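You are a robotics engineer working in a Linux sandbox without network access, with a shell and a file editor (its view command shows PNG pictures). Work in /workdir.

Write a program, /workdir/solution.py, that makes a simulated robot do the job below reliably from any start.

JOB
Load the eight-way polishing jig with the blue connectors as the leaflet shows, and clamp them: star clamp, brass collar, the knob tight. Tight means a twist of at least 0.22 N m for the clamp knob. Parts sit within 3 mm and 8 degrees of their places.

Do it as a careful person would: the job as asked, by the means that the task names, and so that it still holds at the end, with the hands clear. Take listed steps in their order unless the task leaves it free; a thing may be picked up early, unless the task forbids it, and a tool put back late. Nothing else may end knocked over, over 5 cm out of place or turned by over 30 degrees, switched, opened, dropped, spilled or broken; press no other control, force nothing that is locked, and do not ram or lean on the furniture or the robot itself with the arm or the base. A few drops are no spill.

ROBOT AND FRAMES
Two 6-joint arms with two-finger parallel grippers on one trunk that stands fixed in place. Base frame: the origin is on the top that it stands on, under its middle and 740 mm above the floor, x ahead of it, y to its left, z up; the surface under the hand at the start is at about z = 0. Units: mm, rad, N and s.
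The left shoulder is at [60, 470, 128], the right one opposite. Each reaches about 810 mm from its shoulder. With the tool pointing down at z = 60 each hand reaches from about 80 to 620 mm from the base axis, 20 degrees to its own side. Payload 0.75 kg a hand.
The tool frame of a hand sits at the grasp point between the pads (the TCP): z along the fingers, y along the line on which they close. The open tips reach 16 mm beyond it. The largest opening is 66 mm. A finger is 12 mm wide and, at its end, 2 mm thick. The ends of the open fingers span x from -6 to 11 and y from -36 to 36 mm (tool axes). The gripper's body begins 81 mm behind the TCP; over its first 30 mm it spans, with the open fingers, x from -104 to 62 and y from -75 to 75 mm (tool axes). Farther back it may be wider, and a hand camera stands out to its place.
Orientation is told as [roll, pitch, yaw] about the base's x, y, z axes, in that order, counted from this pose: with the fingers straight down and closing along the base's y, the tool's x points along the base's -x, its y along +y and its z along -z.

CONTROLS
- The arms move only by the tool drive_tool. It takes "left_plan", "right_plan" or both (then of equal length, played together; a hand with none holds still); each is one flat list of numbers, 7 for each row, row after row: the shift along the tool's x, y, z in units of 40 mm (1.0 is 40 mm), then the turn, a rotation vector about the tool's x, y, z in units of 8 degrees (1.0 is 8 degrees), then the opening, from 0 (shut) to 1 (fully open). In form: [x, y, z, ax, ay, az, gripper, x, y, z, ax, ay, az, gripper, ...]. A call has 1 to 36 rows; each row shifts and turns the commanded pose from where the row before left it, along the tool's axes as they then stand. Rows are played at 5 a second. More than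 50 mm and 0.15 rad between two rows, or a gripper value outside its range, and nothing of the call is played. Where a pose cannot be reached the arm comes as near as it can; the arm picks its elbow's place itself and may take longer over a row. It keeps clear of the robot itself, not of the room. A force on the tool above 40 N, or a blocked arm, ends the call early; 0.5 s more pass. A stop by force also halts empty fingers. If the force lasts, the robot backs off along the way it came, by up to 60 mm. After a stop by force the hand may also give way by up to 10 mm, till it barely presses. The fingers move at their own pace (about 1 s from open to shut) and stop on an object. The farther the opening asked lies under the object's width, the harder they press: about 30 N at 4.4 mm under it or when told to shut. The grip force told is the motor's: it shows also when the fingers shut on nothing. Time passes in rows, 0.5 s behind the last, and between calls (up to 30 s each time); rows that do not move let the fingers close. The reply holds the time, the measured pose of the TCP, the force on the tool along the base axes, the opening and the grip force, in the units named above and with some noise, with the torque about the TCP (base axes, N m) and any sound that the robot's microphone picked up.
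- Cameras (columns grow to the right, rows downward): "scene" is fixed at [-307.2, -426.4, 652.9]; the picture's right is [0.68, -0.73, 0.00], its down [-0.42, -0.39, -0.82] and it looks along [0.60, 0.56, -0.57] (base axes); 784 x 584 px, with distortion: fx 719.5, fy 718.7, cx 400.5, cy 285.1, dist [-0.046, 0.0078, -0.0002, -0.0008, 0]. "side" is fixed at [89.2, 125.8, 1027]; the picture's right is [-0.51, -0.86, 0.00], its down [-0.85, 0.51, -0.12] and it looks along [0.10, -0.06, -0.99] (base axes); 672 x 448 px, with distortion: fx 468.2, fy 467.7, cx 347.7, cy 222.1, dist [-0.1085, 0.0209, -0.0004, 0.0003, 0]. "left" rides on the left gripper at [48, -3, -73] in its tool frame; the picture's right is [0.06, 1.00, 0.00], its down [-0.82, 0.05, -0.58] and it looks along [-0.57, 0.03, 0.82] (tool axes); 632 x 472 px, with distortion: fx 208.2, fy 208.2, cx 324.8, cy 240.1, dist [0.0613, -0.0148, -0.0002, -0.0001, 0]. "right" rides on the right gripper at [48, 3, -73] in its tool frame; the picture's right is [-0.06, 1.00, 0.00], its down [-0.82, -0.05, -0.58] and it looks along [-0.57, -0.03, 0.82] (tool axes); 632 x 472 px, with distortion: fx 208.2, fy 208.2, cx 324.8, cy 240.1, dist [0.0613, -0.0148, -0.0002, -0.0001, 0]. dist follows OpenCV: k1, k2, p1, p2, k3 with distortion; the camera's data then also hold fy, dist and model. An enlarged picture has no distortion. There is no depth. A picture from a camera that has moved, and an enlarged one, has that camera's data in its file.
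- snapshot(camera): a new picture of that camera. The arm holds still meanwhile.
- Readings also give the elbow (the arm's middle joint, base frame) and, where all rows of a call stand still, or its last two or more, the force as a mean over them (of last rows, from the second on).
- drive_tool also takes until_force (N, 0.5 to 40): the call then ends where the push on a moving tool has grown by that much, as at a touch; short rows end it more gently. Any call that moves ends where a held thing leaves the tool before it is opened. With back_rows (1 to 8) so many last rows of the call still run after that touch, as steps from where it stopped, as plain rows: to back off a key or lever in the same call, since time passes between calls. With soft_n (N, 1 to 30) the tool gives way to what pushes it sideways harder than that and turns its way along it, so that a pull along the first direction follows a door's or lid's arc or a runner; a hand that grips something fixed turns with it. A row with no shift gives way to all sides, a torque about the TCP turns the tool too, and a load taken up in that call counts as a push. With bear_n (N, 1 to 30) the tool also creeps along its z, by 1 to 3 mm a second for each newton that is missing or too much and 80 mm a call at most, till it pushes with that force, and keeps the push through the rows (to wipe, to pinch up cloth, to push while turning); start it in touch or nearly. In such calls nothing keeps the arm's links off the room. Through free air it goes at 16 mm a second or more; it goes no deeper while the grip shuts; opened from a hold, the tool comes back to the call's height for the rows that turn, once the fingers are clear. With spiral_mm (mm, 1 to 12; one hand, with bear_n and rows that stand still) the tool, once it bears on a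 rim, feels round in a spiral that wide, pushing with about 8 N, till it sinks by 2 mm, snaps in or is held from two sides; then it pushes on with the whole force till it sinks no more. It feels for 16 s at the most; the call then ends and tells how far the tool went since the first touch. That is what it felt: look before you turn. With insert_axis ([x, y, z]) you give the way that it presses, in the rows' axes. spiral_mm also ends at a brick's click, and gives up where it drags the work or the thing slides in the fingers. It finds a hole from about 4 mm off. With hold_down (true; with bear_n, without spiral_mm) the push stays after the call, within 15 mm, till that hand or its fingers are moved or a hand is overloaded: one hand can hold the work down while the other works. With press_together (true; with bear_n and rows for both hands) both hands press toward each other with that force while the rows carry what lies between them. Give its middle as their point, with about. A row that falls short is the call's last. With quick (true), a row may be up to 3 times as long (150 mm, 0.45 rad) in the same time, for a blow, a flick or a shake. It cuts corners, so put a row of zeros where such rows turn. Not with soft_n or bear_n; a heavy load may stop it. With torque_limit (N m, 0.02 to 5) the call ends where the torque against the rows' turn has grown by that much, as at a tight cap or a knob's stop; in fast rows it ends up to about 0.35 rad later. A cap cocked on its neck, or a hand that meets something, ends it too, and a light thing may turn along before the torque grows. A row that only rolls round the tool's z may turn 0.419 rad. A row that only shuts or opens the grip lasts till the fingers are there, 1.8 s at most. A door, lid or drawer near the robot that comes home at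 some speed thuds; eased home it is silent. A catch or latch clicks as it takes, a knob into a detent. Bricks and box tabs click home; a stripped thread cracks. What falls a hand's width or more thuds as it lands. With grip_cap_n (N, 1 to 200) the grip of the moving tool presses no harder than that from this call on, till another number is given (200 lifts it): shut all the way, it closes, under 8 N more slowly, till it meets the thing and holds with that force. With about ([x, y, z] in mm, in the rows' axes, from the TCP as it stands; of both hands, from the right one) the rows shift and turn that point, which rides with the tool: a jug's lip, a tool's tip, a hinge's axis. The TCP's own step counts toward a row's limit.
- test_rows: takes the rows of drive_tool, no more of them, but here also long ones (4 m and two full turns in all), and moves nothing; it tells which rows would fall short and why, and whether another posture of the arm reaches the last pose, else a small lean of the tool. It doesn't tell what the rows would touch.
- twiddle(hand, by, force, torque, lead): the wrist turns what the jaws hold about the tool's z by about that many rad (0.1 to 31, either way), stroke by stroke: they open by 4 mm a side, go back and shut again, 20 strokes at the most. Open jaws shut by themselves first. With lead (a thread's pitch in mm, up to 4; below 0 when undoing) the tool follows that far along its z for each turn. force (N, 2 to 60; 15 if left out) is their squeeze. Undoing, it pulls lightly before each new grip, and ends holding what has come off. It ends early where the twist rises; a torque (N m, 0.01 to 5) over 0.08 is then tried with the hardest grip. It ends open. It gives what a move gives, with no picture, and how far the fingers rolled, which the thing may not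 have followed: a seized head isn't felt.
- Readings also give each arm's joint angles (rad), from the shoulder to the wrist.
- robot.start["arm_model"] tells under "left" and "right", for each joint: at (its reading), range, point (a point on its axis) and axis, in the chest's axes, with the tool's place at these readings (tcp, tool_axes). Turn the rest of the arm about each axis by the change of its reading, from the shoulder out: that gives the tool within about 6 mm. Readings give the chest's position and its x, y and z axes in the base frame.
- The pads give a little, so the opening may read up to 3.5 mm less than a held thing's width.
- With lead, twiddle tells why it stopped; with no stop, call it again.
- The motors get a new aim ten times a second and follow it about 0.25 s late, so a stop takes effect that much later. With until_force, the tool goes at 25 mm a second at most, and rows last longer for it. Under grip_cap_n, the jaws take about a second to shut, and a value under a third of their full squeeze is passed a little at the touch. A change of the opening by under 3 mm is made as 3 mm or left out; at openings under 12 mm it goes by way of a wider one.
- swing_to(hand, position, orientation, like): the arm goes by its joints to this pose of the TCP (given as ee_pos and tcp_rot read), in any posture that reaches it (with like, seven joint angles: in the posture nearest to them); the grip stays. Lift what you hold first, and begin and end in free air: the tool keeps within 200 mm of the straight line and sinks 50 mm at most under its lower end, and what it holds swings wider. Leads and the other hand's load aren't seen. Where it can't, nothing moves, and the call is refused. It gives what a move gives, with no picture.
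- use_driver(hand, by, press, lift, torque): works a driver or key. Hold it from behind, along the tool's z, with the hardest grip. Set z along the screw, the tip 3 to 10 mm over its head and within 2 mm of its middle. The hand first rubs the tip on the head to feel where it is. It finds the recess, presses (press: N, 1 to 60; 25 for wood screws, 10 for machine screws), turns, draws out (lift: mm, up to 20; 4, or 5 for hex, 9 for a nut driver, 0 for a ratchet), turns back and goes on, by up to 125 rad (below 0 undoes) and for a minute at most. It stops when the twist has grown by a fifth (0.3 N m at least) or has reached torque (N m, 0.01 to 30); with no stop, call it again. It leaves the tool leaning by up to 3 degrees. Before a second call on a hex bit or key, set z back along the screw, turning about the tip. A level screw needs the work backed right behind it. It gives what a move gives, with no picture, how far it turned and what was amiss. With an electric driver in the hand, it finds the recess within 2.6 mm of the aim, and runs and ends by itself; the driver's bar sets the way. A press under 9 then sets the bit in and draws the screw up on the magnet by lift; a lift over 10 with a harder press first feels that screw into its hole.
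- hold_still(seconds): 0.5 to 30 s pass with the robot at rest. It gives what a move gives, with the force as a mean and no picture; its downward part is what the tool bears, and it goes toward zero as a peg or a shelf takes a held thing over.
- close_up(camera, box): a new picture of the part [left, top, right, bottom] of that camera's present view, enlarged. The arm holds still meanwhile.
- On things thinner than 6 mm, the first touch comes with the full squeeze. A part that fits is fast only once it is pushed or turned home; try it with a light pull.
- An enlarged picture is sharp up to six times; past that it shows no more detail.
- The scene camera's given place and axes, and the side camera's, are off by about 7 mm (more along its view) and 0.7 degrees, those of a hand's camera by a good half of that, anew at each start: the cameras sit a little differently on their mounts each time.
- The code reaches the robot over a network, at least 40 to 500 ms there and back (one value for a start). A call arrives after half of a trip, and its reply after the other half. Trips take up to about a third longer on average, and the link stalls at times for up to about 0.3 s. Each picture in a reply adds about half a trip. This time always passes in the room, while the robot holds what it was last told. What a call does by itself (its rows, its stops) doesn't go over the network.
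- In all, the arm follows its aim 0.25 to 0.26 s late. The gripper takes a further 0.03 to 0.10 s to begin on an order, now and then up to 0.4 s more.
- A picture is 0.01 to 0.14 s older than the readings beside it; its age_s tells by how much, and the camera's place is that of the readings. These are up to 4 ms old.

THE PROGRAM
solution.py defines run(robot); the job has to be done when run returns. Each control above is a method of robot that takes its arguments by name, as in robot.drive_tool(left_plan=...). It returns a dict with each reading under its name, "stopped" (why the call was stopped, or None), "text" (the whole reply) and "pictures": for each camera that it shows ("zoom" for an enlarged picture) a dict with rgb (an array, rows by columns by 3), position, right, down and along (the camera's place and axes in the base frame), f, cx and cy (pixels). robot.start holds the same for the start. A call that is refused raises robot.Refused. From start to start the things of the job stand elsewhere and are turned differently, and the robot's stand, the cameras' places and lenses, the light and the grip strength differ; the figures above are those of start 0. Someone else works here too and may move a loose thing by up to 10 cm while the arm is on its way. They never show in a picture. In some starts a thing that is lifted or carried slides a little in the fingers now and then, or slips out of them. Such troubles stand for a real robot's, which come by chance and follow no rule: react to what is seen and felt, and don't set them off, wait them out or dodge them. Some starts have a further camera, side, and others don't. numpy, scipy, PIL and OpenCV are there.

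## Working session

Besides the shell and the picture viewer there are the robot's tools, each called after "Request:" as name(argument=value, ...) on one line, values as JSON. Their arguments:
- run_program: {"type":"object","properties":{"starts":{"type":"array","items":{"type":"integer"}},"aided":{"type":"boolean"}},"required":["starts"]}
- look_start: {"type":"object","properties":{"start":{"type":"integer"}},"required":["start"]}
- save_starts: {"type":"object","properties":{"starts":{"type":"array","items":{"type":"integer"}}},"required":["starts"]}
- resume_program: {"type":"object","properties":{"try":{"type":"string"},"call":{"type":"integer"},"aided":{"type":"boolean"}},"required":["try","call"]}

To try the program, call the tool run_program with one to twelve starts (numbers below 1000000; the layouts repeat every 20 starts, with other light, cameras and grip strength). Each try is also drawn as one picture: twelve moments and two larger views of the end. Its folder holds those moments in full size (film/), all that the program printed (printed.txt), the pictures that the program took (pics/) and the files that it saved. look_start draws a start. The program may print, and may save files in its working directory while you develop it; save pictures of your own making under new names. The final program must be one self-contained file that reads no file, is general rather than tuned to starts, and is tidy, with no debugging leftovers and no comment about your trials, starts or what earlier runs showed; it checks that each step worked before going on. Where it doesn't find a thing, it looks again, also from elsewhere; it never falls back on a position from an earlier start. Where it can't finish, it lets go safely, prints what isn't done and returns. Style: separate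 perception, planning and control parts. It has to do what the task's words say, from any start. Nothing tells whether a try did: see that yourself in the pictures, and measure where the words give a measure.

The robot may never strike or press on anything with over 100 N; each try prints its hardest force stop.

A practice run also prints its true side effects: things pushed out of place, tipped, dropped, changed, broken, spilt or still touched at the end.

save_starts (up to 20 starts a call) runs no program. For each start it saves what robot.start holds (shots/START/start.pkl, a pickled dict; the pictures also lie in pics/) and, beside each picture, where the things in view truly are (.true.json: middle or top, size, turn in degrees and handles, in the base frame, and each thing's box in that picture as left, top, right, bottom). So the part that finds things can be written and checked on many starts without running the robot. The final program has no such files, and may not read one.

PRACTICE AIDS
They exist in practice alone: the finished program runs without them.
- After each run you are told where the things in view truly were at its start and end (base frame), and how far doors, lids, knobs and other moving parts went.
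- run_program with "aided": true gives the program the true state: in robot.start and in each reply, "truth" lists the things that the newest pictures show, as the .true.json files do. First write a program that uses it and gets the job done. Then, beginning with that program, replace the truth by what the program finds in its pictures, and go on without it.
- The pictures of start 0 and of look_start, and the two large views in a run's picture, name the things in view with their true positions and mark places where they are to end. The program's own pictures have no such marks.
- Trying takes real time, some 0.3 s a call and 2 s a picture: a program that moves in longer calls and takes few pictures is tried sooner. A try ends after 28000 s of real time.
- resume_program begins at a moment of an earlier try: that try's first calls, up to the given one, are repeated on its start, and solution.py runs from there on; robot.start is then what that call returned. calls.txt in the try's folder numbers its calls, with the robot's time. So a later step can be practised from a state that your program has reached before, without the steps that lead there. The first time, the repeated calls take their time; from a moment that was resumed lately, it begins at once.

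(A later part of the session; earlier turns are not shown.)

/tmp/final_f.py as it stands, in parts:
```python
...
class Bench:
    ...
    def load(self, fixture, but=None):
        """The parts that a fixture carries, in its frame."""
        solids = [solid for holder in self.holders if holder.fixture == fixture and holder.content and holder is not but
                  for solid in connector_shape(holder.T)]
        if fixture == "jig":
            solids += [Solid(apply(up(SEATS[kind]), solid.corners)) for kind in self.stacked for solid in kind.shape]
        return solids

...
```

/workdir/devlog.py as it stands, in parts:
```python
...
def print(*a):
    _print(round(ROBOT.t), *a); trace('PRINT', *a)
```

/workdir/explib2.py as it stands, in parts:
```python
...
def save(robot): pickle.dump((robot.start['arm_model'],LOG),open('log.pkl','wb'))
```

Request:
run_program(starts=[180,183,185,187,188,189,191,192,193,195,196,198], aided=false)

```text
start 180: the program ran to its end; ended at 783 s after 456 calls; force stops 0; side effects: none; picture: runs/044_start180/film.png
truly, at the start (base frame, mm): unpolished connector middle [240.0, 279.0, 36.0], turned -90.0 degrees; unpolished connector middle [240.0, 247.0, 36.0], turned -90.0 degrees; unpolished connector middle [240.0, 183.0, 36.0], turned -90.0 degrees; unpolished connector middle [240.0, 151.0, 36.0], turned -90.0 degrees; unpolished connector middle [240.0, -151.0, 36.0], turned -90.0 degrees; unpolished connector middle [240.0, -215.0, 36.0], turned -90.0 degrees; unpolished connector middle [240.0, -247.0, 36.0], turned -90.0 degrees; unpolished connector middle [240.0, -279.0, 36.0], turned -90.0 degrees; star clamp middle [344.0, 327.0, 17.0], turned 115.0 degrees; brass collar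 middle [387.0, -94.0, 6.0], turned -49.0 degrees; clamp knob middle [314.0, -292.0, 10.0], turned 58.0 degrees; unpolished connector middle [240.0, 215.0, 36.0], turned -90.0 degrees; unpolished connector middle [240.0, -183.0, 36.0], turned -90.0 degrees; eight-way polishing jig middle [305.0, 0.0, 56.0], turned -90.0 degrees; leaflet middle [574.0, 79.0, 133.0], turned -100.0 degrees; scrap tray middle [310.0, -460.0, 18.0], turned -90.0 degrees
truly, at the end (base frame, mm): unpolished connector middle [341.0, -1.0, 48.0], turned 88.0 degrees; unpolished connector middle [306.0, 36.0, 48.0], turned 178.0 degrees; unpolished connector middle [331.0, 24.0, 48.0], turned 133.0 degrees; unpolished connector middle [281.0, 27.0, 48.0], turned -137.0 degrees; unpolished connector middle [269.0, 1.0, 48.0], turned -92.0 degrees; unpolished connector middle [279.0, -25.0, 48.0], turned -47.0 degrees; unpolished connector middle [304.0, -36.0, 48.0], turned -2.0 degrees; unpolished connector middle [329.0, -27.0, 48.0], turned 43.0 degrees; star clamp middle [305.0, 0.0, 63.0], turned 88.0 degrees; brass collar middle [305.0, 0.0, 86.0], turned 97.0 degrees; clamp knob middle [305.0, 0.0, 102.0], turned -66.0 degrees; brass thumb nut middle [305.0, -600.0, 53.0], turned -90.0 degrees; scrap tray middle [310.0, -460.0, 18.0], turned -90.0 degrees; guide pulley middle [305.0, -642.0, 23.0], turned -90.0 degrees; bridge bar middle [305.0, -700.0, 41.0], turned -90.0 degrees; capstan roller middle [305.0, -700.0, 23.0], turned -90.0 degrees
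The knob took a twist of 0.30 N m.
Done: eight connectors loaded; star clamp, collar and knob on; the knob tight.

start 183: the program ran to its end; ended at 1003 s after 584 calls; force stops 0; side effects: none; picture: runs/044_start183/film.png
truly, at the start (base frame, mm): unpolished connector middle [190.0, 379.0, 36.0], turned -90.0 degrees; unpolished connector middle [190.0, 347.0, 36.0], turned -90.0 degrees; unpolished connector middle [190.0, 283.0, 36.0], turned -90.0 degrees; unpolished connector middle [190.0, 251.0, 36.0], turned -90.0 degrees; unpolished connector middle [190.0, -51.0, 36.0], turned -90.0 degrees; unpolished connector middle [190.0, -115.0, 36.0], turned -90.0 degrees; unpolished connector middle [190.0, -147.0, 36.0], turned -90.0 degrees; unpolished connector middle [190.0, -179.0, 36.0], turned -90.0 degrees; star clamp middle [315.0, 236.0, 17.0], turned -152.0 degrees; brass collar middle [63.0, -189.0, 6.0], turned -80.0 degrees; clamp knob middle [347.0, -131.0, 10.0], turned 103.0 degrees; brass thumb nut middle [255.0, -500.0, 53.0], turned -90.0 degrees; leaflet middle [519.0, -600.0, 133.0], turned -90.0 degrees; guide pulley middle [255.0, -542.0, 23.0], turned -90.0 degrees; bridge bar middle [255.0, -600.0, 41.0], turned -90.0 degrees; scrap tray middle [260.0, -360.0, 18.0], turned -90.0 degrees
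truly, at the end (base frame, mm): unpolished connector middle [255.0, 136.0, 48.0], turned -2.0 degrees; unpolished connector middle [231.0, 127.0, 48.0], turned -136.0 degrees; unpolished connector middle [219.0, 101.0, 48.0], turned 88.0 degrees; unpolished connector middle [291.0, 99.0, 48.0], turned 88.0 degrees; unpolished connector middle [229.0, 75.0, 48.0], turned -47.0 degrees; unpolished connector middle [254.0, 64.0, 48.0], turned -2.0 degrees; unpolished connector middle [280.0, 74.0, 48.0], turned 44.0 degrees; star clamp middle [255.0, 100.0, 63.0], turned 178.0 degrees; brass collar middle [255.0, 100.0, 86.0], turned -137.0 degrees; clamp knob middle [255.0, 100.0, 102.0], turned -103.0 degrees; brass thumb nut middle [255.0, -500.0, 53.0], turned -90.0 degrees; guide pulley middle [255.0, -542.0, 23.0], turned -90.0 degrees; bridge bar middle [255.0, -600.0, 41.0], turned -90.0 degrees; capstan roller middle [255.0, -600.0, 23.0], turned -90.0 degrees; guide head plate middle [255.0, -600.0, 27.0], turned -90.0 degrees; scrap tray middle [260.0, -360.0, 18.0], turned -90.0 degrees
Setback: the brass collar is no longer where it was
The knob took a twist of 0.32 N m.
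Done: eight connectors loaded; star clamp, collar and knob on; the knob tight.

start 185: the program ran to its end; ended at 1063 s after 558 calls; force stops 0; side effects: none; picture: runs/044_start185/film.png
truly, at the start (base frame, mm): unpolished connector middle [240.0, 429.0, 36.0], turned -90.0 degrees; unpolished connector middle [240.0, 397.0, 36.0], turned -90.0 degrees; unpolished connector middle [240.0, 333.0, 36.0], turned -90.0 degrees; unpolished connector middle [240.0, 301.0, 36.0], turned -90.0 degrees; unpolished connector middle [240.0, -1.0, 36.0], turned -90.0 degrees; unpolished connector middle [240.0, -65.0, 36.0], turned -90.0 degrees; unpolished connector middle [240.0, -97.0, 36.0], turned -90.0 degrees; unpolished connector middle [240.0, -129.0, 36.0], turned -90.0 degrees; star clamp middle [108.0, 135.0, 17.0], turned 39.0 degrees; brass collar middle [325.0, -167.0, 6.0], turned -162.0 degrees; clamp knob middle [164.0, 22.0, 10.0], turned -100.0 degrees; brass thumb nut middle [305.0, -450.0, 53.0], turned -90.0 degrees; guide pulley middle [305.0, -492.0, 23.0], turned -90.0 degrees; bridge bar middle [305.0, -550.0, 41.0], turned -90.0 degrees; capstan roller middle [305.0, -550.0, 23.0], turned -90.0 degrees; leaflet middle [569.0, -550.0, 133.0], turned -90.0 degrees
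truly, at the end (base frame, mm): unpolished connector middle [330.0, 124.0, 48.0], turned -137.0 degrees; unpolished connector middle [307.0, 186.0, 48.0], turned 0.0 degrees; unpolished connector middle [280.0, 176.0, 48.0], turned -137.0 degrees; unpolished connector middle [269.0, 152.0, 48.0], turned -92.0 degrees; unpolished connector middle [331.0, 175.0, 48.0], turned 133.0 degrees; unpolished connector middle [341.0, 149.0, 48.0], turned 88.0 degrees; unpolished connector middle [279.0, 126.0, 48.0], turned -47.0 degrees; unpolished connector middle [304.0, 114.0, 48.0], turned 0.0 degrees; star clamp middle [305.0, 150.0, 63.0], turned 43.0 degrees; brass collar middle [305.0, 150.0, 86.0], turned -156.0 degrees; clamp knob middle [305.0, 150.0, 102.0], turned 88.0 degrees; brass thumb nut middle [305.0, -450.0, 53.0], turned -90.0 degrees; bridge bar middle [305.0, -550.0, 41.0], turned -90.0 degrees; guide pulley middle [305.0, -492.0, 23.0], turned -90.0 degrees; capstan roller middle [305.0, -550.0, 23.0], turned -90.0 degrees; unpolished connector middle [240.0, 365.0, 36.0], turned -90.0 degrees
The knob took a twist of 0.37 N m.
Done: eight connectors loaded; star clamp, collar and knob on; the knob tight.

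start 187: the program ran to its end; ended at 863 s after 574 calls; force stops 0; side effects: none; picture: runs/044_start187/film.png
truly, at the start (base frame, mm): unpolished connector middle [240.0, 329.0, 36.0], turned -90.0 degrees; unpolished connector middle [240.0, 297.0, 36.0], turned -90.0 degrees; unpolished connector middle [240.0, 233.0, 36.0], turned -90.0 degrees; unpolished connector middle [240.0, 201.0, 36.0], turned -90.0 degrees; unpolished connector middle [240.0, -101.0, 36.0], turned -90.0 degrees; unpolished connector middle [240.0, -165.0, 36.0], turned -90.0 degrees; unpolished connector middle [240.0, -197.0, 36.0], turned -90.0 degrees; unpolished connector middle [240.0, -229.0, 36.0], turned -90.0 degrees; star clamp middle [341.0, 292.0, 17.0], turned 173.0 degrees; brass collar middle [350.0, -155.0, 6.0], turned -94.0 degrees; clamp knob middle [165.0, -99.0, 10.0], turned 18.0 degrees; leaflet middle [535.0, 146.0, 133.0], turned -83.0 degrees; eight-way polishing jig middle [305.0, 50.0, 56.0], turned -90.0 degrees; unpolished connector middle [240.0, -133.0, 36.0], turned -90.0 degrees; unpolished connector middle [240.0, 265.0, 36.0], turned -90.0 degrees
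truly, at the end (base frame, mm): unpolished connector middle [341.0, 50.0, 48.0], turned 89.0 degrees; unpolished connector middle [331.0, 75.0, 48.0], turned -47.0 degrees; unpolished connector middle [306.0, 86.0, 48.0], turned 179.0 degrees; unpolished connector middle [280.0, 76.0, 48.0], turned -137.0 degrees; unpolished connector middle [269.0, 51.0, 48.0], turned -91.0 degrees; unpolished connector middle [330.0, 24.0, 48.0], turned 44.0 degrees; unpolished connector middle [279.0, 26.0, 48.0], turned -46.0 degrees; unpolished connector middle [304.0, 14.0, 48.0], turned -1.0 degrees; star clamp middle [305.0, 50.0, 63.0], turned 179.0 degrees; brass collar middle [305.0, 50.0, 86.0], turned -25.0 degrees; clamp knob middle [305.0, 50.0, 102.0], turned 106.0 degrees; brass thumb nut middle [305.0, -550.0, 53.0], turned -90.0 degrees; scrap tray middle [310.0, -410.0, 18.0], turned -90.0 degrees; guide pulley middle [305.0, -592.0, 23.0], turned -90.0 degrees; bridge bar middle [305.0, -650.0, 41.0], turned -90.0 degrees; capstan roller middle [305.0, -650.0, 23.0], turned -90.0 degrees
The knob took a twist of 0.34 N m.
Done: eight connectors loaded; star clamp, collar and knob on; the knob tight.

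start 188: the program ran to its end; ended at 889 s after 512 calls; force stops 0; side effects: none; picture: runs/044_start188/film.png
truly, at the start (base frame, mm): unpolished connector middle [240.0, 329.0, 36.0], turned -90.0 degrees; unpolished connector middle [240.0, 297.0, 36.0], turned -90.0 degrees; unpolished connector middle [240.0, 233.0, 36.0], turned -90.0 degrees; unpolished connector middle [240.0, 201.0, 36.0], turned -90.0 degrees; unpolished connector middle [240.0, -101.0, 36.0], turned -90.0 degrees; unpolished connector middle [240.0, -165.0, 36.0], turned -90.0 degrees; unpolished connector middle [240.0, -197.0, 36.0], turned -90.0 degrees; unpolished connector middle [240.0, -229.0, 36.0], turned -90.0 degrees; star clamp middle [118.0, 237.0, 17.0], turned -164.0 degrees; brass collar middle [330.0, -211.0, 6.0], turned 138.0 degrees; clamp knob middle [166.0, 80.0, 10.0], turned 171.0 degrees; eight-way polishing jig middle [305.0, 50.0, 56.0], turned -90.0 degrees; unpolished connector middle [240.0, -133.0, 36.0], turned -90.0 degrees; unpolished connector middle [240.0, 265.0, 36.0], turned -90.0 degrees; leaflet middle [577.0, 12.0, 133.0], turned -102.0 degrees
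truly, at the end (base frame, mm): unpolished connector middle [330.0, 75.0, 48.0], turned 134.0 degrees; unpolished connector middle [341.0, 50.0, 48.0], turned -91.0 degrees; unpolished connector middle [306.0, 86.0, 48.0], turned 178.0 degrees; unpolished connector middle [280.0, 76.0, 48.0], turned -137.0 degrees; unpolished connector middle [269.0, 51.0, 48.0], turned -92.0 degrees; unpolished connector middle [330.0, 24.0, 48.0], turned 44.0 degrees; unpolished connector middle [279.0, 25.0, 48.0], turned -46.0 degrees; unpolished connector middle [304.0, 14.0, 48.0], turned -1.0 degrees; star clamp middle [305.0, 50.0, 63.0], turned -136.0 degrees; brass collar middle [305.0, 51.0, 86.0], turned -159.0 degrees; clamp knob middle [305.0, 50.0, 102.0], turned -7.0 degrees; brass thumb nut middle [305.0, -550.0, 53.0], turned -90.0 degrees; scrap tray middle [310.0, -410.0, 18.0], turned -90.0 degrees; guide pulley middle [305.0, -592.0, 23.0], turned -90.0 degrees; bridge bar middle [305.0, -650.0, 41.0], turned -90.0 degrees; capstan roller middle [305.0, -650.0, 23.0], turned -90.0 degrees
The knob took a twist of 0.32 N m.
Done: eight connectors loaded; star clamp, collar and knob on; the knob tight.

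start 189: the program ran to its end; ended at 919 s after 523 calls; force stops 0; side effects: none; picture: runs/044_start189/film.png
truly, at the start (base frame, mm): unpolished connector middle [240.0, 429.0, 36.0], turned -90.0 degrees; unpolished connector middle [240.0, 397.0, 36.0], turned -90.0 degrees; unpolished connector middle [240.0, 333.0, 36.0], turned -90.0 degrees; unpolished connector middle [240.0, 301.0, 36.0], turned -90.0 degrees; unpolished connector middle [240.0, -1.0, 36.0], turned -90.0 degrees; unpolished connector middle [240.0, -65.0, 36.0], turned -90.0 degrees; unpolished connector middle [240.0, -97.0, 36.0], turned -90.0 degrees; unpolished connector middle [240.0, -129.0, 36.0], turned -90.0 degrees; star clamp middle [342.0, 455.0, 17.0], turned -9.0 degrees; brass collar middle [151.0, 133.0, 6.0], turned 10.0 degrees; clamp knob middle [113.0, 16.0, 10.0], turned -23.0 degrees; brass thumb nut middle [305.0, -450.0, 53.0], turned -90.0 degrees; bridge bar middle [305.0, -550.0, 41.0], turned -90.0 degrees; guide pulley middle [305.0, -492.0, 23.0], turned -90.0 degrees; capstan roller middle [305.0, -550.0, 23.0], turned -90.0 degrees; leaflet middle [569.0, -550.0, 133.0], turned -90.0 degrees
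truly, at the end (base frame, mm): unpolished connector middle [329.0, 124.0, 48.0], turned -136.0 degrees; unpolished connector middle [269.0, 150.0, 48.0], turned 89.0 degrees; unpolished connector middle [305.0, 186.0, 48.0], turned 179.0 degrees; unpolished connector middle [279.0, 175.0, 48.0], turned -136.0 degrees; unpolished connector middle [341.0, 149.0, 48.0], turned 89.0 degrees; unpolished connector middle [331.0, 175.0, 48.0], turned 134.0 degrees; unpolished connector middle [279.0, 125.0, 48.0], turned -47.0 degrees; unpolished connector middle [304.0, 114.0, 48.0], turned -1.0 degrees; star clamp middle [305.0, 150.0, 63.0], turned -46.0 degrees; brass collar middle [305.0, 150.0, 86.0], turned 29.0 degrees; clamp knob middle [305.0, 150.0, 102.0], turned 148.0 degrees; brass thumb nut middle [305.0, -450.0, 53.0], turned -90.0 degrees; bridge bar middle [305.0, -550.0, 41.0], turned -90.0 degrees; guide pulley middle [305.0, -492.0, 23.0], turned -90.0 degrees; capstan roller middle [305.0, -550.0, 23.0], turned -90.0 degrees; unpolished connector middle [240.0, 365.0, 36.0], turned -90.0 degrees
The knob took a twist of 0.35 N m.
Done: eight connectors loaded; star clamp, collar and knob on; the knob tight.

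start 191: the program ran to its end; ended at 750 s after 493 calls; force stops 0; side effects: none; picture: runs/044_start191/film.png
truly, at the start (base frame, mm): unpolished connector middle [240.0, 279.0, 36.0], turned -90.0 degrees; unpolished connector middle [240.0, 247.0, 36.0], turned -90.0 degrees; unpolished connector middle [240.0, 183.0, 36.0], turned -90.0 degrees; unpolished connector middle [240.0, 151.0, 36.0], turned -90.0 degrees; unpolished connector middle [240.0, -151.0, 36.0], turned -90.0 degrees; unpolished connector middle [240.0, -215.0, 36.0], turned -90.0 degrees; unpolished connector middle [240.0, -247.0, 36.0], turned -90.0 degrees; unpolished connector middle [240.0, -279.0, 36.0], turned -90.0 degrees; star clamp middle [128.0, 235.0, 17.0], turned 54.0 degrees; brass collar middle [418.0, 23.0, 6.0], turned -42.0 degrees; clamp knob middle [353.0, 107.0, 10.0], turned -43.0 degrees; eight-way polishing jig middle [305.0, 0.0, 56.0], turned -90.0 degrees; unpolished connector middle [240.0, -183.0, 36.0], turned -90.0 degrees; unpolished connector middle [240.0, 215.0, 36.0], turned -90.0 degrees; leaflet middle [595.0, 8.0, 133.0], turned -100.0 degrees
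truly, at the end (base frame, mm): unpolished connector middle [341.0, -2.0, 48.0], turned 88.0 degrees; unpolished connector middle [331.0, 25.0, 48.0], turned 133.0 degrees; unpolished connector middle [306.0, 36.0, 48.0], turned 177.0 degrees; unpolished connector middle [281.0, 26.0, 48.0], turned -138.0 degrees; unpolished connector middle [269.0, 1.0, 48.0], turned -92.0 degrees; unpolished connector middle [279.0, -25.0, 48.0], turned -47.0 degrees; unpolished connector middle [304.0, -36.0, 48.0], turned -2.0 degrees; unpolished connector middle [330.0, -26.0, 48.0], turned 44.0 degrees; star clamp middle [305.0, 0.0, 63.0], turned 88.0 degrees; brass collar middle [305.0, 0.0, 86.0], turned 142.0 degrees; clamp knob middle [305.0, 0.0, 102.0], turned 171.0 degrees; brass thumb nut middle [305.0, -600.0, 53.0], turned -90.0 degrees; scrap tray middle [310.0, -460.0, 18.0], turned -90.0 degrees; guide pulley middle [305.0, -642.0, 23.0], turned -90.0 degrees; bridge bar middle [305.0, -700.0, 41.0], turned -90.0 degrees; capstan roller middle [305.0, -700.0, 23.0], turned -90.0 degrees
The knob took a twist of 0.35 N m.
Done: eight connectors loaded; star clamp, collar and knob on; the knob tight.

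start 192: the program ran to its end; ended at 973 s after 547 calls; force stops 0; side effects: none; picture: runs/044_start192/film.png
truly, at the start (base frame, mm): unpolished connector middle [190.0, 279.0, 36.0], turned -90.0 degrees; unpolished connector middle [190.0, 247.0, 36.0], turned -90.0 degrees; unpolished connector middle [190.0, 183.0, 36.0], turned -90.0 degrees; unpolished connector middle [190.0, 151.0, 36.0], turned -90.0 degrees; unpolished connector middle [190.0, -151.0, 36.0], turned -90.0 degrees; unpolished connector middle [190.0, -215.0, 36.0], turned -90.0 degrees; unpolished connector middle [190.0, -247.0, 36.0], turned -90.0 degrees; unpolished connector middle [190.0, -279.0, 36.0], turned -90.0 degrees; star clamp middle [310.0, 268.0, 17.0], turned 127.0 degrees; brass collar middle [137.0, 67.0, 6.0], turned 46.0 degrees; clamp knob middle [119.0, -346.0, 10.0], turned 179.0 degrees; unpolished connector middle [190.0, -183.0, 36.0], turned -90.0 degrees; eight-way polishing jig middle [255.0, 0.0, 56.0], turned -90.0 degrees; leaflet middle [503.0, -40.0, 133.0], turned -86.0 degrees; unpolished connector middle [190.0, 215.0, 36.0], turned -90.0 degrees; scrap tray middle [260.0, -460.0, 18.0], turned -90.0 degrees
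truly, at the end (base frame, mm): unpolished connector middle [282.0, 25.0, 48.0], turned 134.0 degrees; unpolished connector middle [256.0, 36.0, 48.0], turned 178.0 degrees; unpolished connector middle [231.0, 26.0, 48.0], turned 44.0 degrees; unpolished connector middle [219.0, 1.0, 48.0], turned -91.0 degrees; unpolished connector middle [229.0, -25.0, 48.0], turned -46.0 degrees; unpolished connector middle [254.0, -36.0, 48.0], turned -2.0 degrees; unpolished connector middle [280.0, -26.0, 48.0], turned 43.0 degrees; unpolished connector middle [291.0, -1.0, 48.0], turned 88.0 degrees; star clamp middle [255.0, 0.0, 63.0], turned 89.0 degrees; brass collar middle [255.0, 0.0, 86.0], turned -58.0 degrees; clamp knob middle [255.0, 0.0, 102.0], turned 35.0 degrees; brass thumb nut middle [255.0, -600.0, 53.0], turned -90.0 degrees; scrap tray middle [260.0, -460.0, 18.0], turned -90.0 degrees; guide pulley middle [255.0, -642.0, 23.0], turned -90.0 degrees; bridge bar middle [255.0, -700.0, 41.0], turned -90.0 degrees; capstan roller middle [255.0, -700.0, 23.0], turned -90.0 degrees
The knob took a twist of 0.31 N m.
Done: eight connectors loaded; star clamp, collar and knob on; the knob tight.

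start 193: the program ran to its end; ended at 937 s after 542 calls; force stops 0; side effects: none; picture: runs/044_start193/film.png
truly, at the start (base frame, mm): unpolished connector middle [240.0, 329.0, 36.0], turned -90.0 degrees; unpolished connector middle [240.0, 297.0, 36.0], turned -90.0 degrees; unpolished connector middle [240.0, 233.0, 36.0], turned -90.0 degrees; unpolished connector middle [240.0, 201.0, 36.0], turned -90.0 degrees; unpolished connector middle [240.0, -101.0, 36.0], turned -90.0 degrees; unpolished connector middle [240.0, -165.0, 36.0], turned -90.0 degrees; unpolished connector middle [240.0, -197.0, 36.0], turned -90.0 degrees; unpolished connector middle [240.0, -229.0, 36.0], turned -90.0 degrees; star clamp middle [325.0, 225.0, 17.0], turned 101.0 degrees; brass collar middle [183.0, -51.0, 6.0], turned -88.0 degrees; clamp knob middle [43.0, -207.0, 10.0], turned 40.0 degrees; unpolished connector middle [240.0, -133.0, 36.0], turned -90.0 degrees; eight-way polishing jig middle [305.0, 50.0, 56.0], turned -90.0 degrees; unpolished connector middle [240.0, 265.0, 36.0], turned -90.0 degrees; leaflet middle [506.0, 176.0, 133.0], turned -86.0 degrees; scrap tray middle [310.0, -410.0, 18.0], turned -90.0 degrees
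truly, at the end (base frame, mm): unpolished connector middle [341.0, 49.0, 48.0], turned 87.0 degrees; unpolished connector middle [332.0, 75.0, 48.0], turned 133.0 degrees; unpolished connector middle [307.0, 86.0, 48.0], turned 178.0 degrees; unpolished connector middle [282.0, 78.0, 48.0], turned -138.0 degrees; unpolished connector middle [269.0, 52.0, 48.0], turned -92.0 degrees; unpolished connector middle [278.0, 27.0, 48.0], turned -48.0 degrees; unpolished connector middle [304.0, 14.0, 48.0], turned -2.0 degrees; unpolished connector middle [329.0, 23.0, 48.0], turned 42.0 degrees; star clamp middle [305.0, 50.0, 63.0], turned 132.0 degrees; brass collar middle [305.0, 50.0, 86.0], turned 59.0 degrees; clamp knob middle [305.0, 50.0, 102.0], turned 166.0 degrees; brass thumb nut middle [305.0, -550.0, 53.0], turned -90.0 degrees; scrap tray middle [310.0, -410.0, 18.0], turned -90.0 degrees; guide pulley middle [305.0, -592.0, 23.0], turned -90.0 degrees; bridge bar middle [305.0, -650.0, 41.0], turned -90.0 degrees; capstan roller middle [305.0, -650.0, 23.0], turned -90.0 degrees
Setback: the star clamp is no longer where it was
The knob took a twist of 0.32 N m.
Done: eight connectors loaded; star clamp, collar and knob on; the knob tight.

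start 195: the program ran to its end; ended at 800 s after 504 calls; force stops 0; side effects: none; picture: runs/044_start195/film.png
truly, at the start (base frame, mm): unpolished connector middle [240.0, 329.0, 36.0], turned -90.0 degrees; unpolished connector middle [240.0, 297.0, 36.0], turned -90.0 degrees; unpolished connector middle [240.0, 233.0, 36.0], turned -90.0 degrees; unpolished connector middle [240.0, 201.0, 36.0], turned -90.0 degrees; unpolished connector middle [240.0, -101.0, 36.0], turned -90.0 degrees; unpolished connector middle [240.0, -165.0, 36.0], turned -90.0 degrees; unpolished connector middle [240.0, -197.0, 36.0], turned -90.0 degrees; unpolished connector middle [240.0, -229.0, 36.0], turned -90.0 degrees; star clamp middle [349.0, 352.0, 17.0], turned -17.0 degrees; brass collar middle [424.0, -215.0, 6.0], turned 23.0 degrees; clamp knob middle [136.0, -12.0, 10.0], turned 71.0 degrees; eight-way polishing jig middle [305.0, 50.0, 56.0], turned -90.0 degrees; unpolished connector middle [240.0, -133.0, 36.0], turned -90.0 degrees; leaflet middle [553.0, 106.0, 133.0], turned -97.0 degrees; unpolished connector middle [240.0, 265.0, 36.0], turned -90.0 degrees; scrap tray middle [310.0, -410.0, 18.0], turned -90.0 degrees
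truly, at the end (base frame, mm): unpolished connector middle [341.0, 49.0, 48.0], turned 89.0 degrees; unpolished connector middle [331.0, 75.0, 48.0], turned 134.0 degrees; unpolished connector middle [306.0, 86.0, 48.0], turned 178.0 degrees; unpolished connector middle [280.0, 76.0, 48.0], turned -136.0 degrees; unpolished connector middle [269.0, 51.0, 48.0], turned -92.0 degrees; unpolished connector middle [330.0, 24.0, 48.0], turned 44.0 degrees; unpolished connector middle [279.0, 25.0, 48.0], turned -46.0 degrees; unpolished connector middle [304.0, 14.0, 48.0], turned -2.0 degrees; star clamp middle [305.0, 50.0, 63.0], turned -46.0 degrees; brass collar middle [305.0, 50.0, 86.0], turned -168.0 degrees; clamp knob middle [305.0, 50.0, 102.0], turned 115.0 degrees; brass thumb nut middle [305.0, -550.0, 53.0], turned -90.0 degrees; scrap tray middle [310.0, -410.0, 18.0], turned -90.0 degrees; guide pulley middle [305.0, -592.0, 23.0], turned -90.0 degrees; bridge bar middle [305.0, -650.0, 41.0], turned -90.0 degrees; capstan roller middle [305.0, -650.0, 23.0], turned -90.0 degrees
The knob took a twist of 0.32 N m.
Done: eight connectors loaded; star clamp, collar and knob on; the knob tight.

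start 196: the program ran to its end; ended at 977 s after 580 calls; force stops 0; side effects: none; picture: runs/044_start196/film.png
truly, at the start (base frame, mm): unpolished connector middle [240.0, 329.0, 36.0], turned -90.0 degrees; unpolished connector middle [240.0, 297.0, 36.0], turned -90.0 degrees; unpolished connector middle [240.0, 233.0, 36.0], turned -90.0 degrees; unpolished connector middle [240.0, 201.0, 36.0], turned -90.0 degrees; unpolished connector middle [240.0, -101.0, 36.0], turned -90.0 degrees; unpolished connector middle [240.0, -165.0, 36.0], turned -90.0 degrees; unpolished connector middle [240.0, -197.0, 36.0], turned -90.0 degrees; unpolished connector middle [240.0, -229.0, 36.0], turned -90.0 degrees; star clamp middle [362.0, 207.0, 17.0], turned -67.0 degrees; brass collar middle [374.0, -66.0, 6.0], turned 94.0 degrees; clamp knob middle [305.0, -95.0, 10.0], turned 26.0 degrees; unpolished connector middle [240.0, 265.0, 36.0], turned -90.0 degrees; unpolished connector middle [240.0, -133.0, 36.0], turned -90.0 degrees; eight-way polishing jig middle [305.0, 50.0, 56.0], turned -90.0 degrees; leaflet middle [599.0, 17.0, 133.0], turned -101.0 degrees; scrap tray middle [310.0, -410.0, 18.0], turned -90.0 degrees
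truly, at the end (base frame, mm): unpolished connector middle [341.0, 48.0, 48.0], turned 88.0 degrees; unpolished connector middle [331.0, 74.0, 48.0], turned 133.0 degrees; unpolished connector middle [306.0, 86.0, 48.0], turned 178.0 degrees; unpolished connector middle [280.0, 75.0, 48.0], turned -136.0 degrees; unpolished connector middle [269.0, 51.0, 48.0], turned -92.0 degrees; unpolished connector middle [330.0, 23.0, 48.0], turned 43.0 degrees; unpolished connector middle [279.0, 25.0, 48.0], turned -47.0 degrees; unpolished connector middle [304.0, 14.0, 48.0], turned -2.0 degrees; star clamp middle [305.0, 50.0, 63.0], turned -92.0 degrees; brass collar middle [305.0, 50.0, 86.0], turned 153.0 degrees; clamp knob middle [305.0, 50.0, 102.0], turned -127.0 degrees; brass thumb nut middle [305.0, -550.0, 53.0], turned -90.0 degrees; guide pulley middle [305.0, -592.0, 23.0], turned -90.0 degrees; scrap tray middle [310.0, -410.0, 18.0], turned -90.0 degrees; bridge bar middle [305.0, -650.0, 41.0], turned -90.0 degrees; capstan roller middle [305.0, -650.0, 23.0], turned -90.0 degrees
Setback: the star clamp has turned in the fingers
The knob took a twist of 0.30 N m.
Done: eight connectors loaded; star clamp, collar and knob on; the knob tight.

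start 198: the program ran to its end; ended at 886 s after 503 calls; force stops 0; side effects: none; picture: runs/044_start198/film.png
truly, at the start (base frame, mm): unpolished connector middle [240.0, 329.0, 36.0], turned -90.0 degrees; unpolished connector middle [240.0, 297.0, 36.0], turned -90.0 degrees; unpolished connector middle [240.0, 233.0, 36.0], turned -90.0 degrees; unpolished connector middle [240.0, 201.0, 36.0], turned -90.0 degrees; unpolished connector middle [240.0, -101.0, 36.0], turned -90.0 degrees; unpolished connector middle [240.0, -165.0, 36.0], turned -90.0 degrees; unpolished connector middle [240.0, -197.0, 36.0], turned -90.0 degrees; unpolished connector middle [240.0, -229.0, 36.0], turned -90.0 degrees; star clamp middle [353.0, 293.0, 17.0], turned 58.0 degrees; brass collar middle [357.0, 182.0, 6.0], turned 122.0 degrees; clamp knob middle [398.0, -180.0, 10.0], turned -166.0 degrees; eight-way polishing jig middle [305.0, 50.0, 56.0], turned -90.0 degrees; unpolished connector middle [240.0, -133.0, 36.0], turned -90.0 degrees; unpolished connector middle [240.0, 265.0, 36.0], turned -90.0 degrees; leaflet middle [537.0, 78.0, 133.0], turned -88.0 degrees; scrap tray middle [310.0, -410.0, 18.0], turned -90.0 degrees
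truly, at the end (base frame, mm): unpolished connector middle [341.0, 49.0, 48.0], turned 88.0 degrees; unpolished connector middle [332.0, 75.0, 48.0], turned 134.0 degrees; unpolished connector middle [306.0, 86.0, 48.0], turned 178.0 degrees; unpolished connector middle [280.0, 76.0, 48.0], turned -136.0 degrees; unpolished connector middle [269.0, 51.0, 48.0], turned -91.0 degrees; unpolished connector middle [330.0, 24.0, 48.0], turned 43.0 degrees; unpolished connector middle [279.0, 25.0, 48.0], turned -46.0 degrees; unpolished connector middle [304.0, 14.0, 48.0], turned -2.0 degrees; star clamp middle [305.0, 50.0, 63.0], turned 89.0 degrees; brass collar middle [305.0, 50.0, 86.0], turned 146.0 degrees; clamp knob middle [305.0, 50.0, 102.0], turned 26.0 degrees; brass thumb nut middle [305.0, -550.0, 53.0], turned -90.0 degrees; scrap tray middle [310.0, -410.0, 18.0], turned -90.0 degrees; guide pulley middle [305.0, -592.0, 23.0], turned -90.0 degrees; bridge bar middle [305.0, -650.0, 41.0], turned -90.0 degrees; capstan roller middle [305.0, -650.0, 23.0], turned -90.0 degrees
The knob took a twist of 0.32 N m.
Done: eight connectors loaded; star clamp, collar and knob on; the knob tight.
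```

```bash
cd /workdir && cmp solution.py /tmp/final_f.py && echo same && ls runs/044_start183 runs/044_start183/film && tail -30 runs/044_start183/printed.txt
```

```text
same
runs/044_start183:
calls.txt
film
film.png
pics
printed.txt
solution.py

runs/044_start183/film:
00_0s.png
01_52s.png
02_82s.png
03_129s.png
04_185s.png
05_238s.png
06_332s.png
07_414s.png
08_578s.png
09_798s.png
10_891s.png
11_1003s.png
Setback: the brass collar is no longer where it was
The knob took a twist of 0.32 N m.
Done: eight connectors loaded; star clamp, collar and knob on; the knob tight.
```

View /workdir/runs/044_start183/film.png

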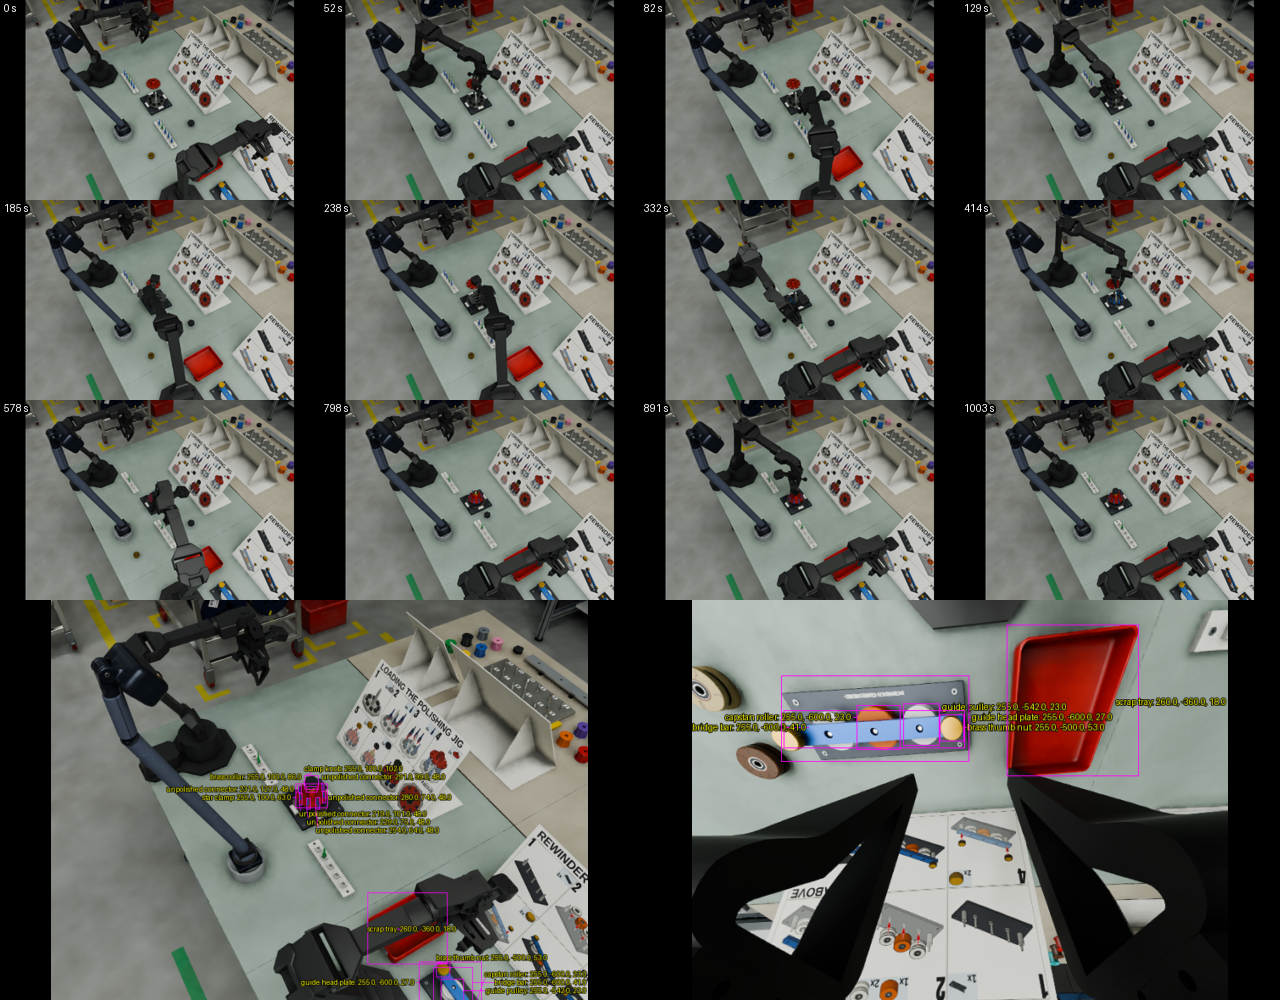

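```bash
cd /workdir && ls runs/044_start183/pics | grep png | tail -30; tail -40 runs/044_start183/calls.txt | cut -c1-160
```

```text
506_right.png
508_right.png
511_zoom.png
513_zoom.png
523_zoom.png
526_left.png
528_left.png
531_zoom.png
533_zoom.png
534_left.png
536_left.png
538_left.png
540_left.png
542_left.png
543_zoom.png
545_left.png
549_zoom.png
550_left.png
553_left.png
555_left.png
557_left.png
565_left.png
567_left.png
576_left.png
584_left.png
592_left.png
601_left.png
609_left.png
632_left.png
633_zoom.png
545 940.1 s drive_tool
546 941.2 s hold_still
547 942.4 s hold_still
548 944.1 s drive_tool
549 947.8 s drive_tool
550 947.9 s snapshot
551 949.8 s drive_tool
552 950.9 s drive_tool
553 957.3 s drive_tool
554 958.5 s hold_still
555 959.6 s hold_still
556 961.3 s drive_tool
557 965.1 s drive_tool
558 965.2 s snapshot
559 967.4 s drive_tool
560 968.4 s drive_tool
561 970.3 s drive_tool
562 971.6 s drive_tool
563 972.7 s hold_still
564 973.9 s hold_still
565 975.2 s drive_tool
566 976.3 s hold_still
567 977.5 s hold_still
568 978.8 s drive_tool
569 979.9 s hold_still
570 981.1 s hold_still
571 982.3 s drive_tool
572 983.5 s hold_still
573 984.6 s hold_still
574 985.9 s drive_tool
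575 987.1 s hold_still
576 988.2 s hold_still
577 989.1 s swing_to
578 990.8 s drive_tool
579 993.7 s drive_tool
580 993.9 s snapshot
581 994.2 s close_up
582 995.6 s swing_to
583 996.9 s drive_tool
584 1002.8 s drive_tool
```

```bash
cd /workdir && python3 -c "
from PIL import Image
d='runs/044_start183/pics/'
ims=[Image.open(d+n).convert('RGB') for n in ['632_left.png','633_zoom.png','531_zoom.png','533_zoom.png']]
W,H=760,570
m=Image.new('RGB',(2*W,2*H))
for i,im in enumerate(ims):
    s=min(W/im.width,H/im.height); m.paste(im.resize((int(im.width*s),int(im.height*s))),((i%2)*W,(i//2)*H))
m.save('/tmp/m183.png')
"
```

```text
(no output)
```

View /tmp/m183.png

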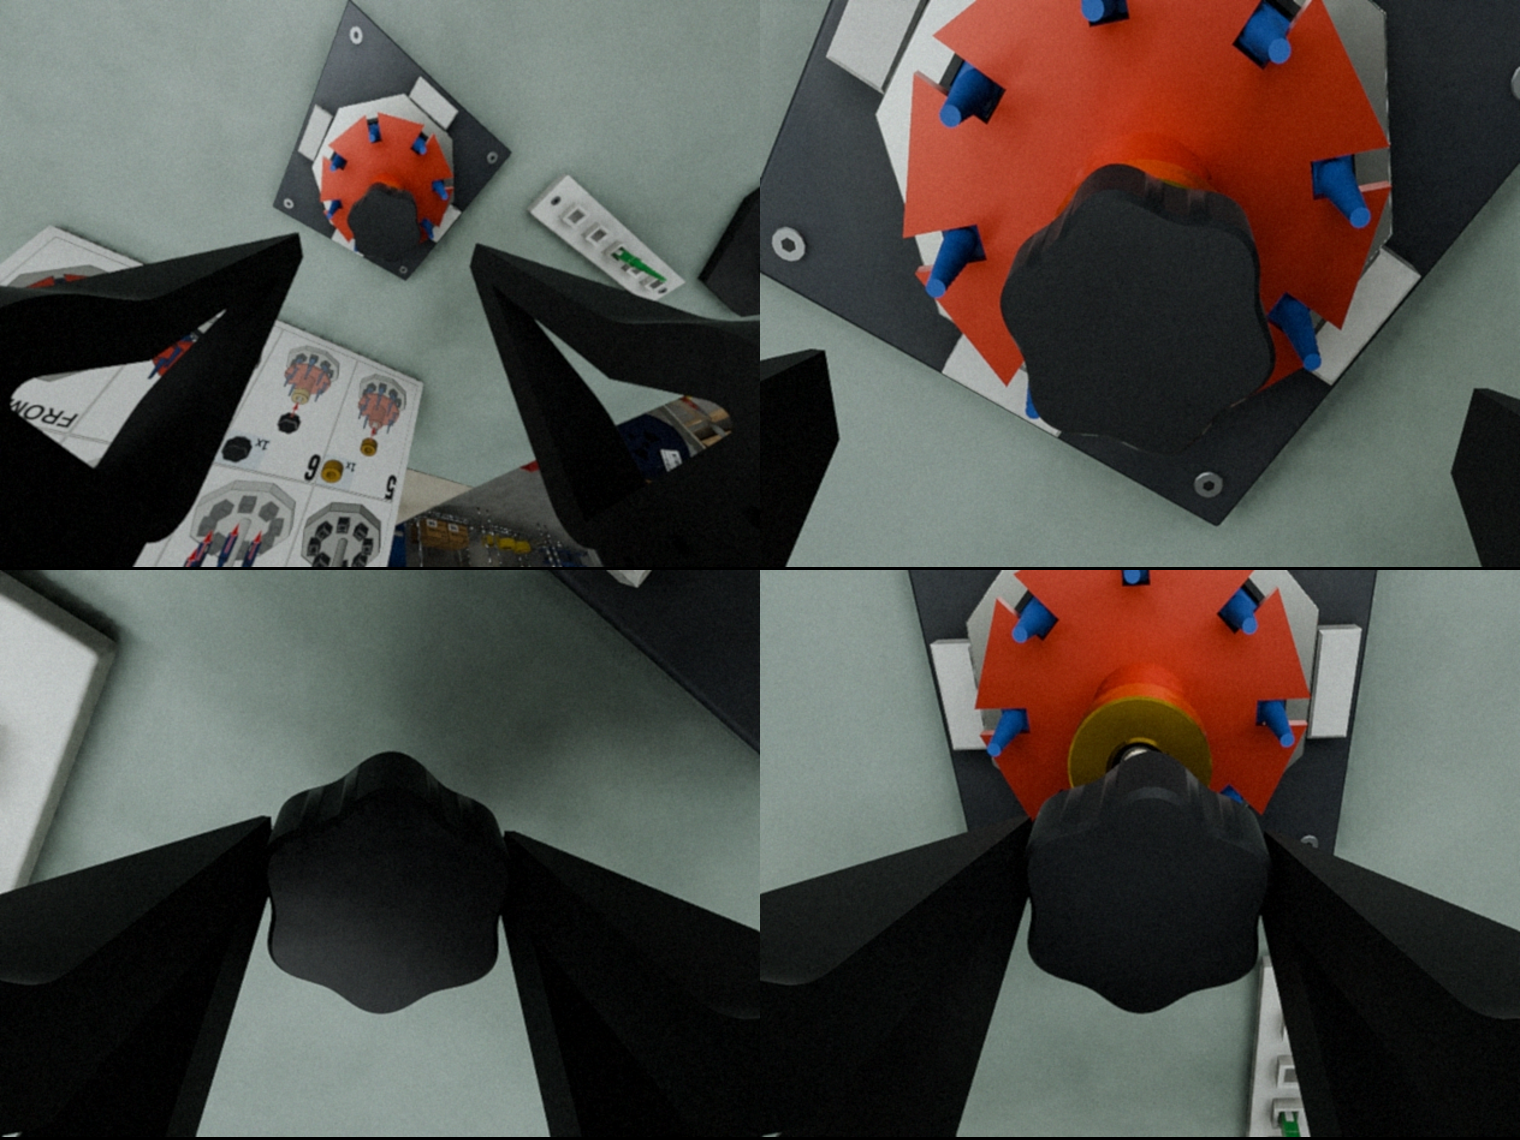

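```bash
cd /workdir && python3 - <<'E'
import json,glob,os,numpy as np,cv2
from PIL import Image,ImageDraw
d='runs/044_start183/pics/'
fs=sorted(f for f in os.listdir(d) if f.endswith('_zoom.png'))
print(fs[-24:])
print(json.load(open(d+'633_zoom.json')))
sel=fs[-20:]
W,H=400,300
m=Image.new('RGB',(5*W,4*H))
for i,n in enumerate(sel):
    im=Image.open(d+n).convert('RGB'); c=json.load(open(d+n[:-4]+'.json'))
    dr=ImageDraw.Draw(im)
    p=np.array([281,125,70.])-np.array(c['position'])
    z=p@np.array(c['along'])
    u=c['cx']+c['f']*(p@np.array(c['right']))/z; v=c['cy']+c['f']*(p@np.array(c['down']))/z
    dr.ellipse([u-45,v-45,u+45,v+45],outline=(255,255,0),width=4)
    s=min(W/im.width,H/im.height); im=im.resize((int(im.width*s),int(im.height*s)))
    ImageDraw.Draw(im).text((3,3),n,fill=(255,0,255))
    m.paste(im,((i%5)*W,(i//5)*H))
m.save('/tmp/m183b.png')
E
```

```text
['347_zoom.png', '353_zoom.png', '362_zoom.png', '364_zoom.png', '370_zoom.png', '380_zoom.png', '384_zoom.png', '446_zoom.png', '457_zoom.png', '459_zoom.png', '469_zoom.png', '481_zoom.png', '483_zoom.png', '489_zoom.png', '496_zoom.png', '501_zoom.png', '511_zoom.png', '513_zoom.png', '523_zoom.png', '531_zoom.png', '533_zoom.png', '543_zoom.png', '549_zoom.png', '633_zoom.png']
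{'position': [210.8, 72.0, 238.7], 'right': [-0.5714, 0.82, -0.033], 'down': [0.6883, 0.5007, 0.5248], 'along': [0.4469, 0.2773, -0.8506], 'f': 772.5, 'cx': 333.2, 'cy': 461.9, 'age_s': 0.023}
```

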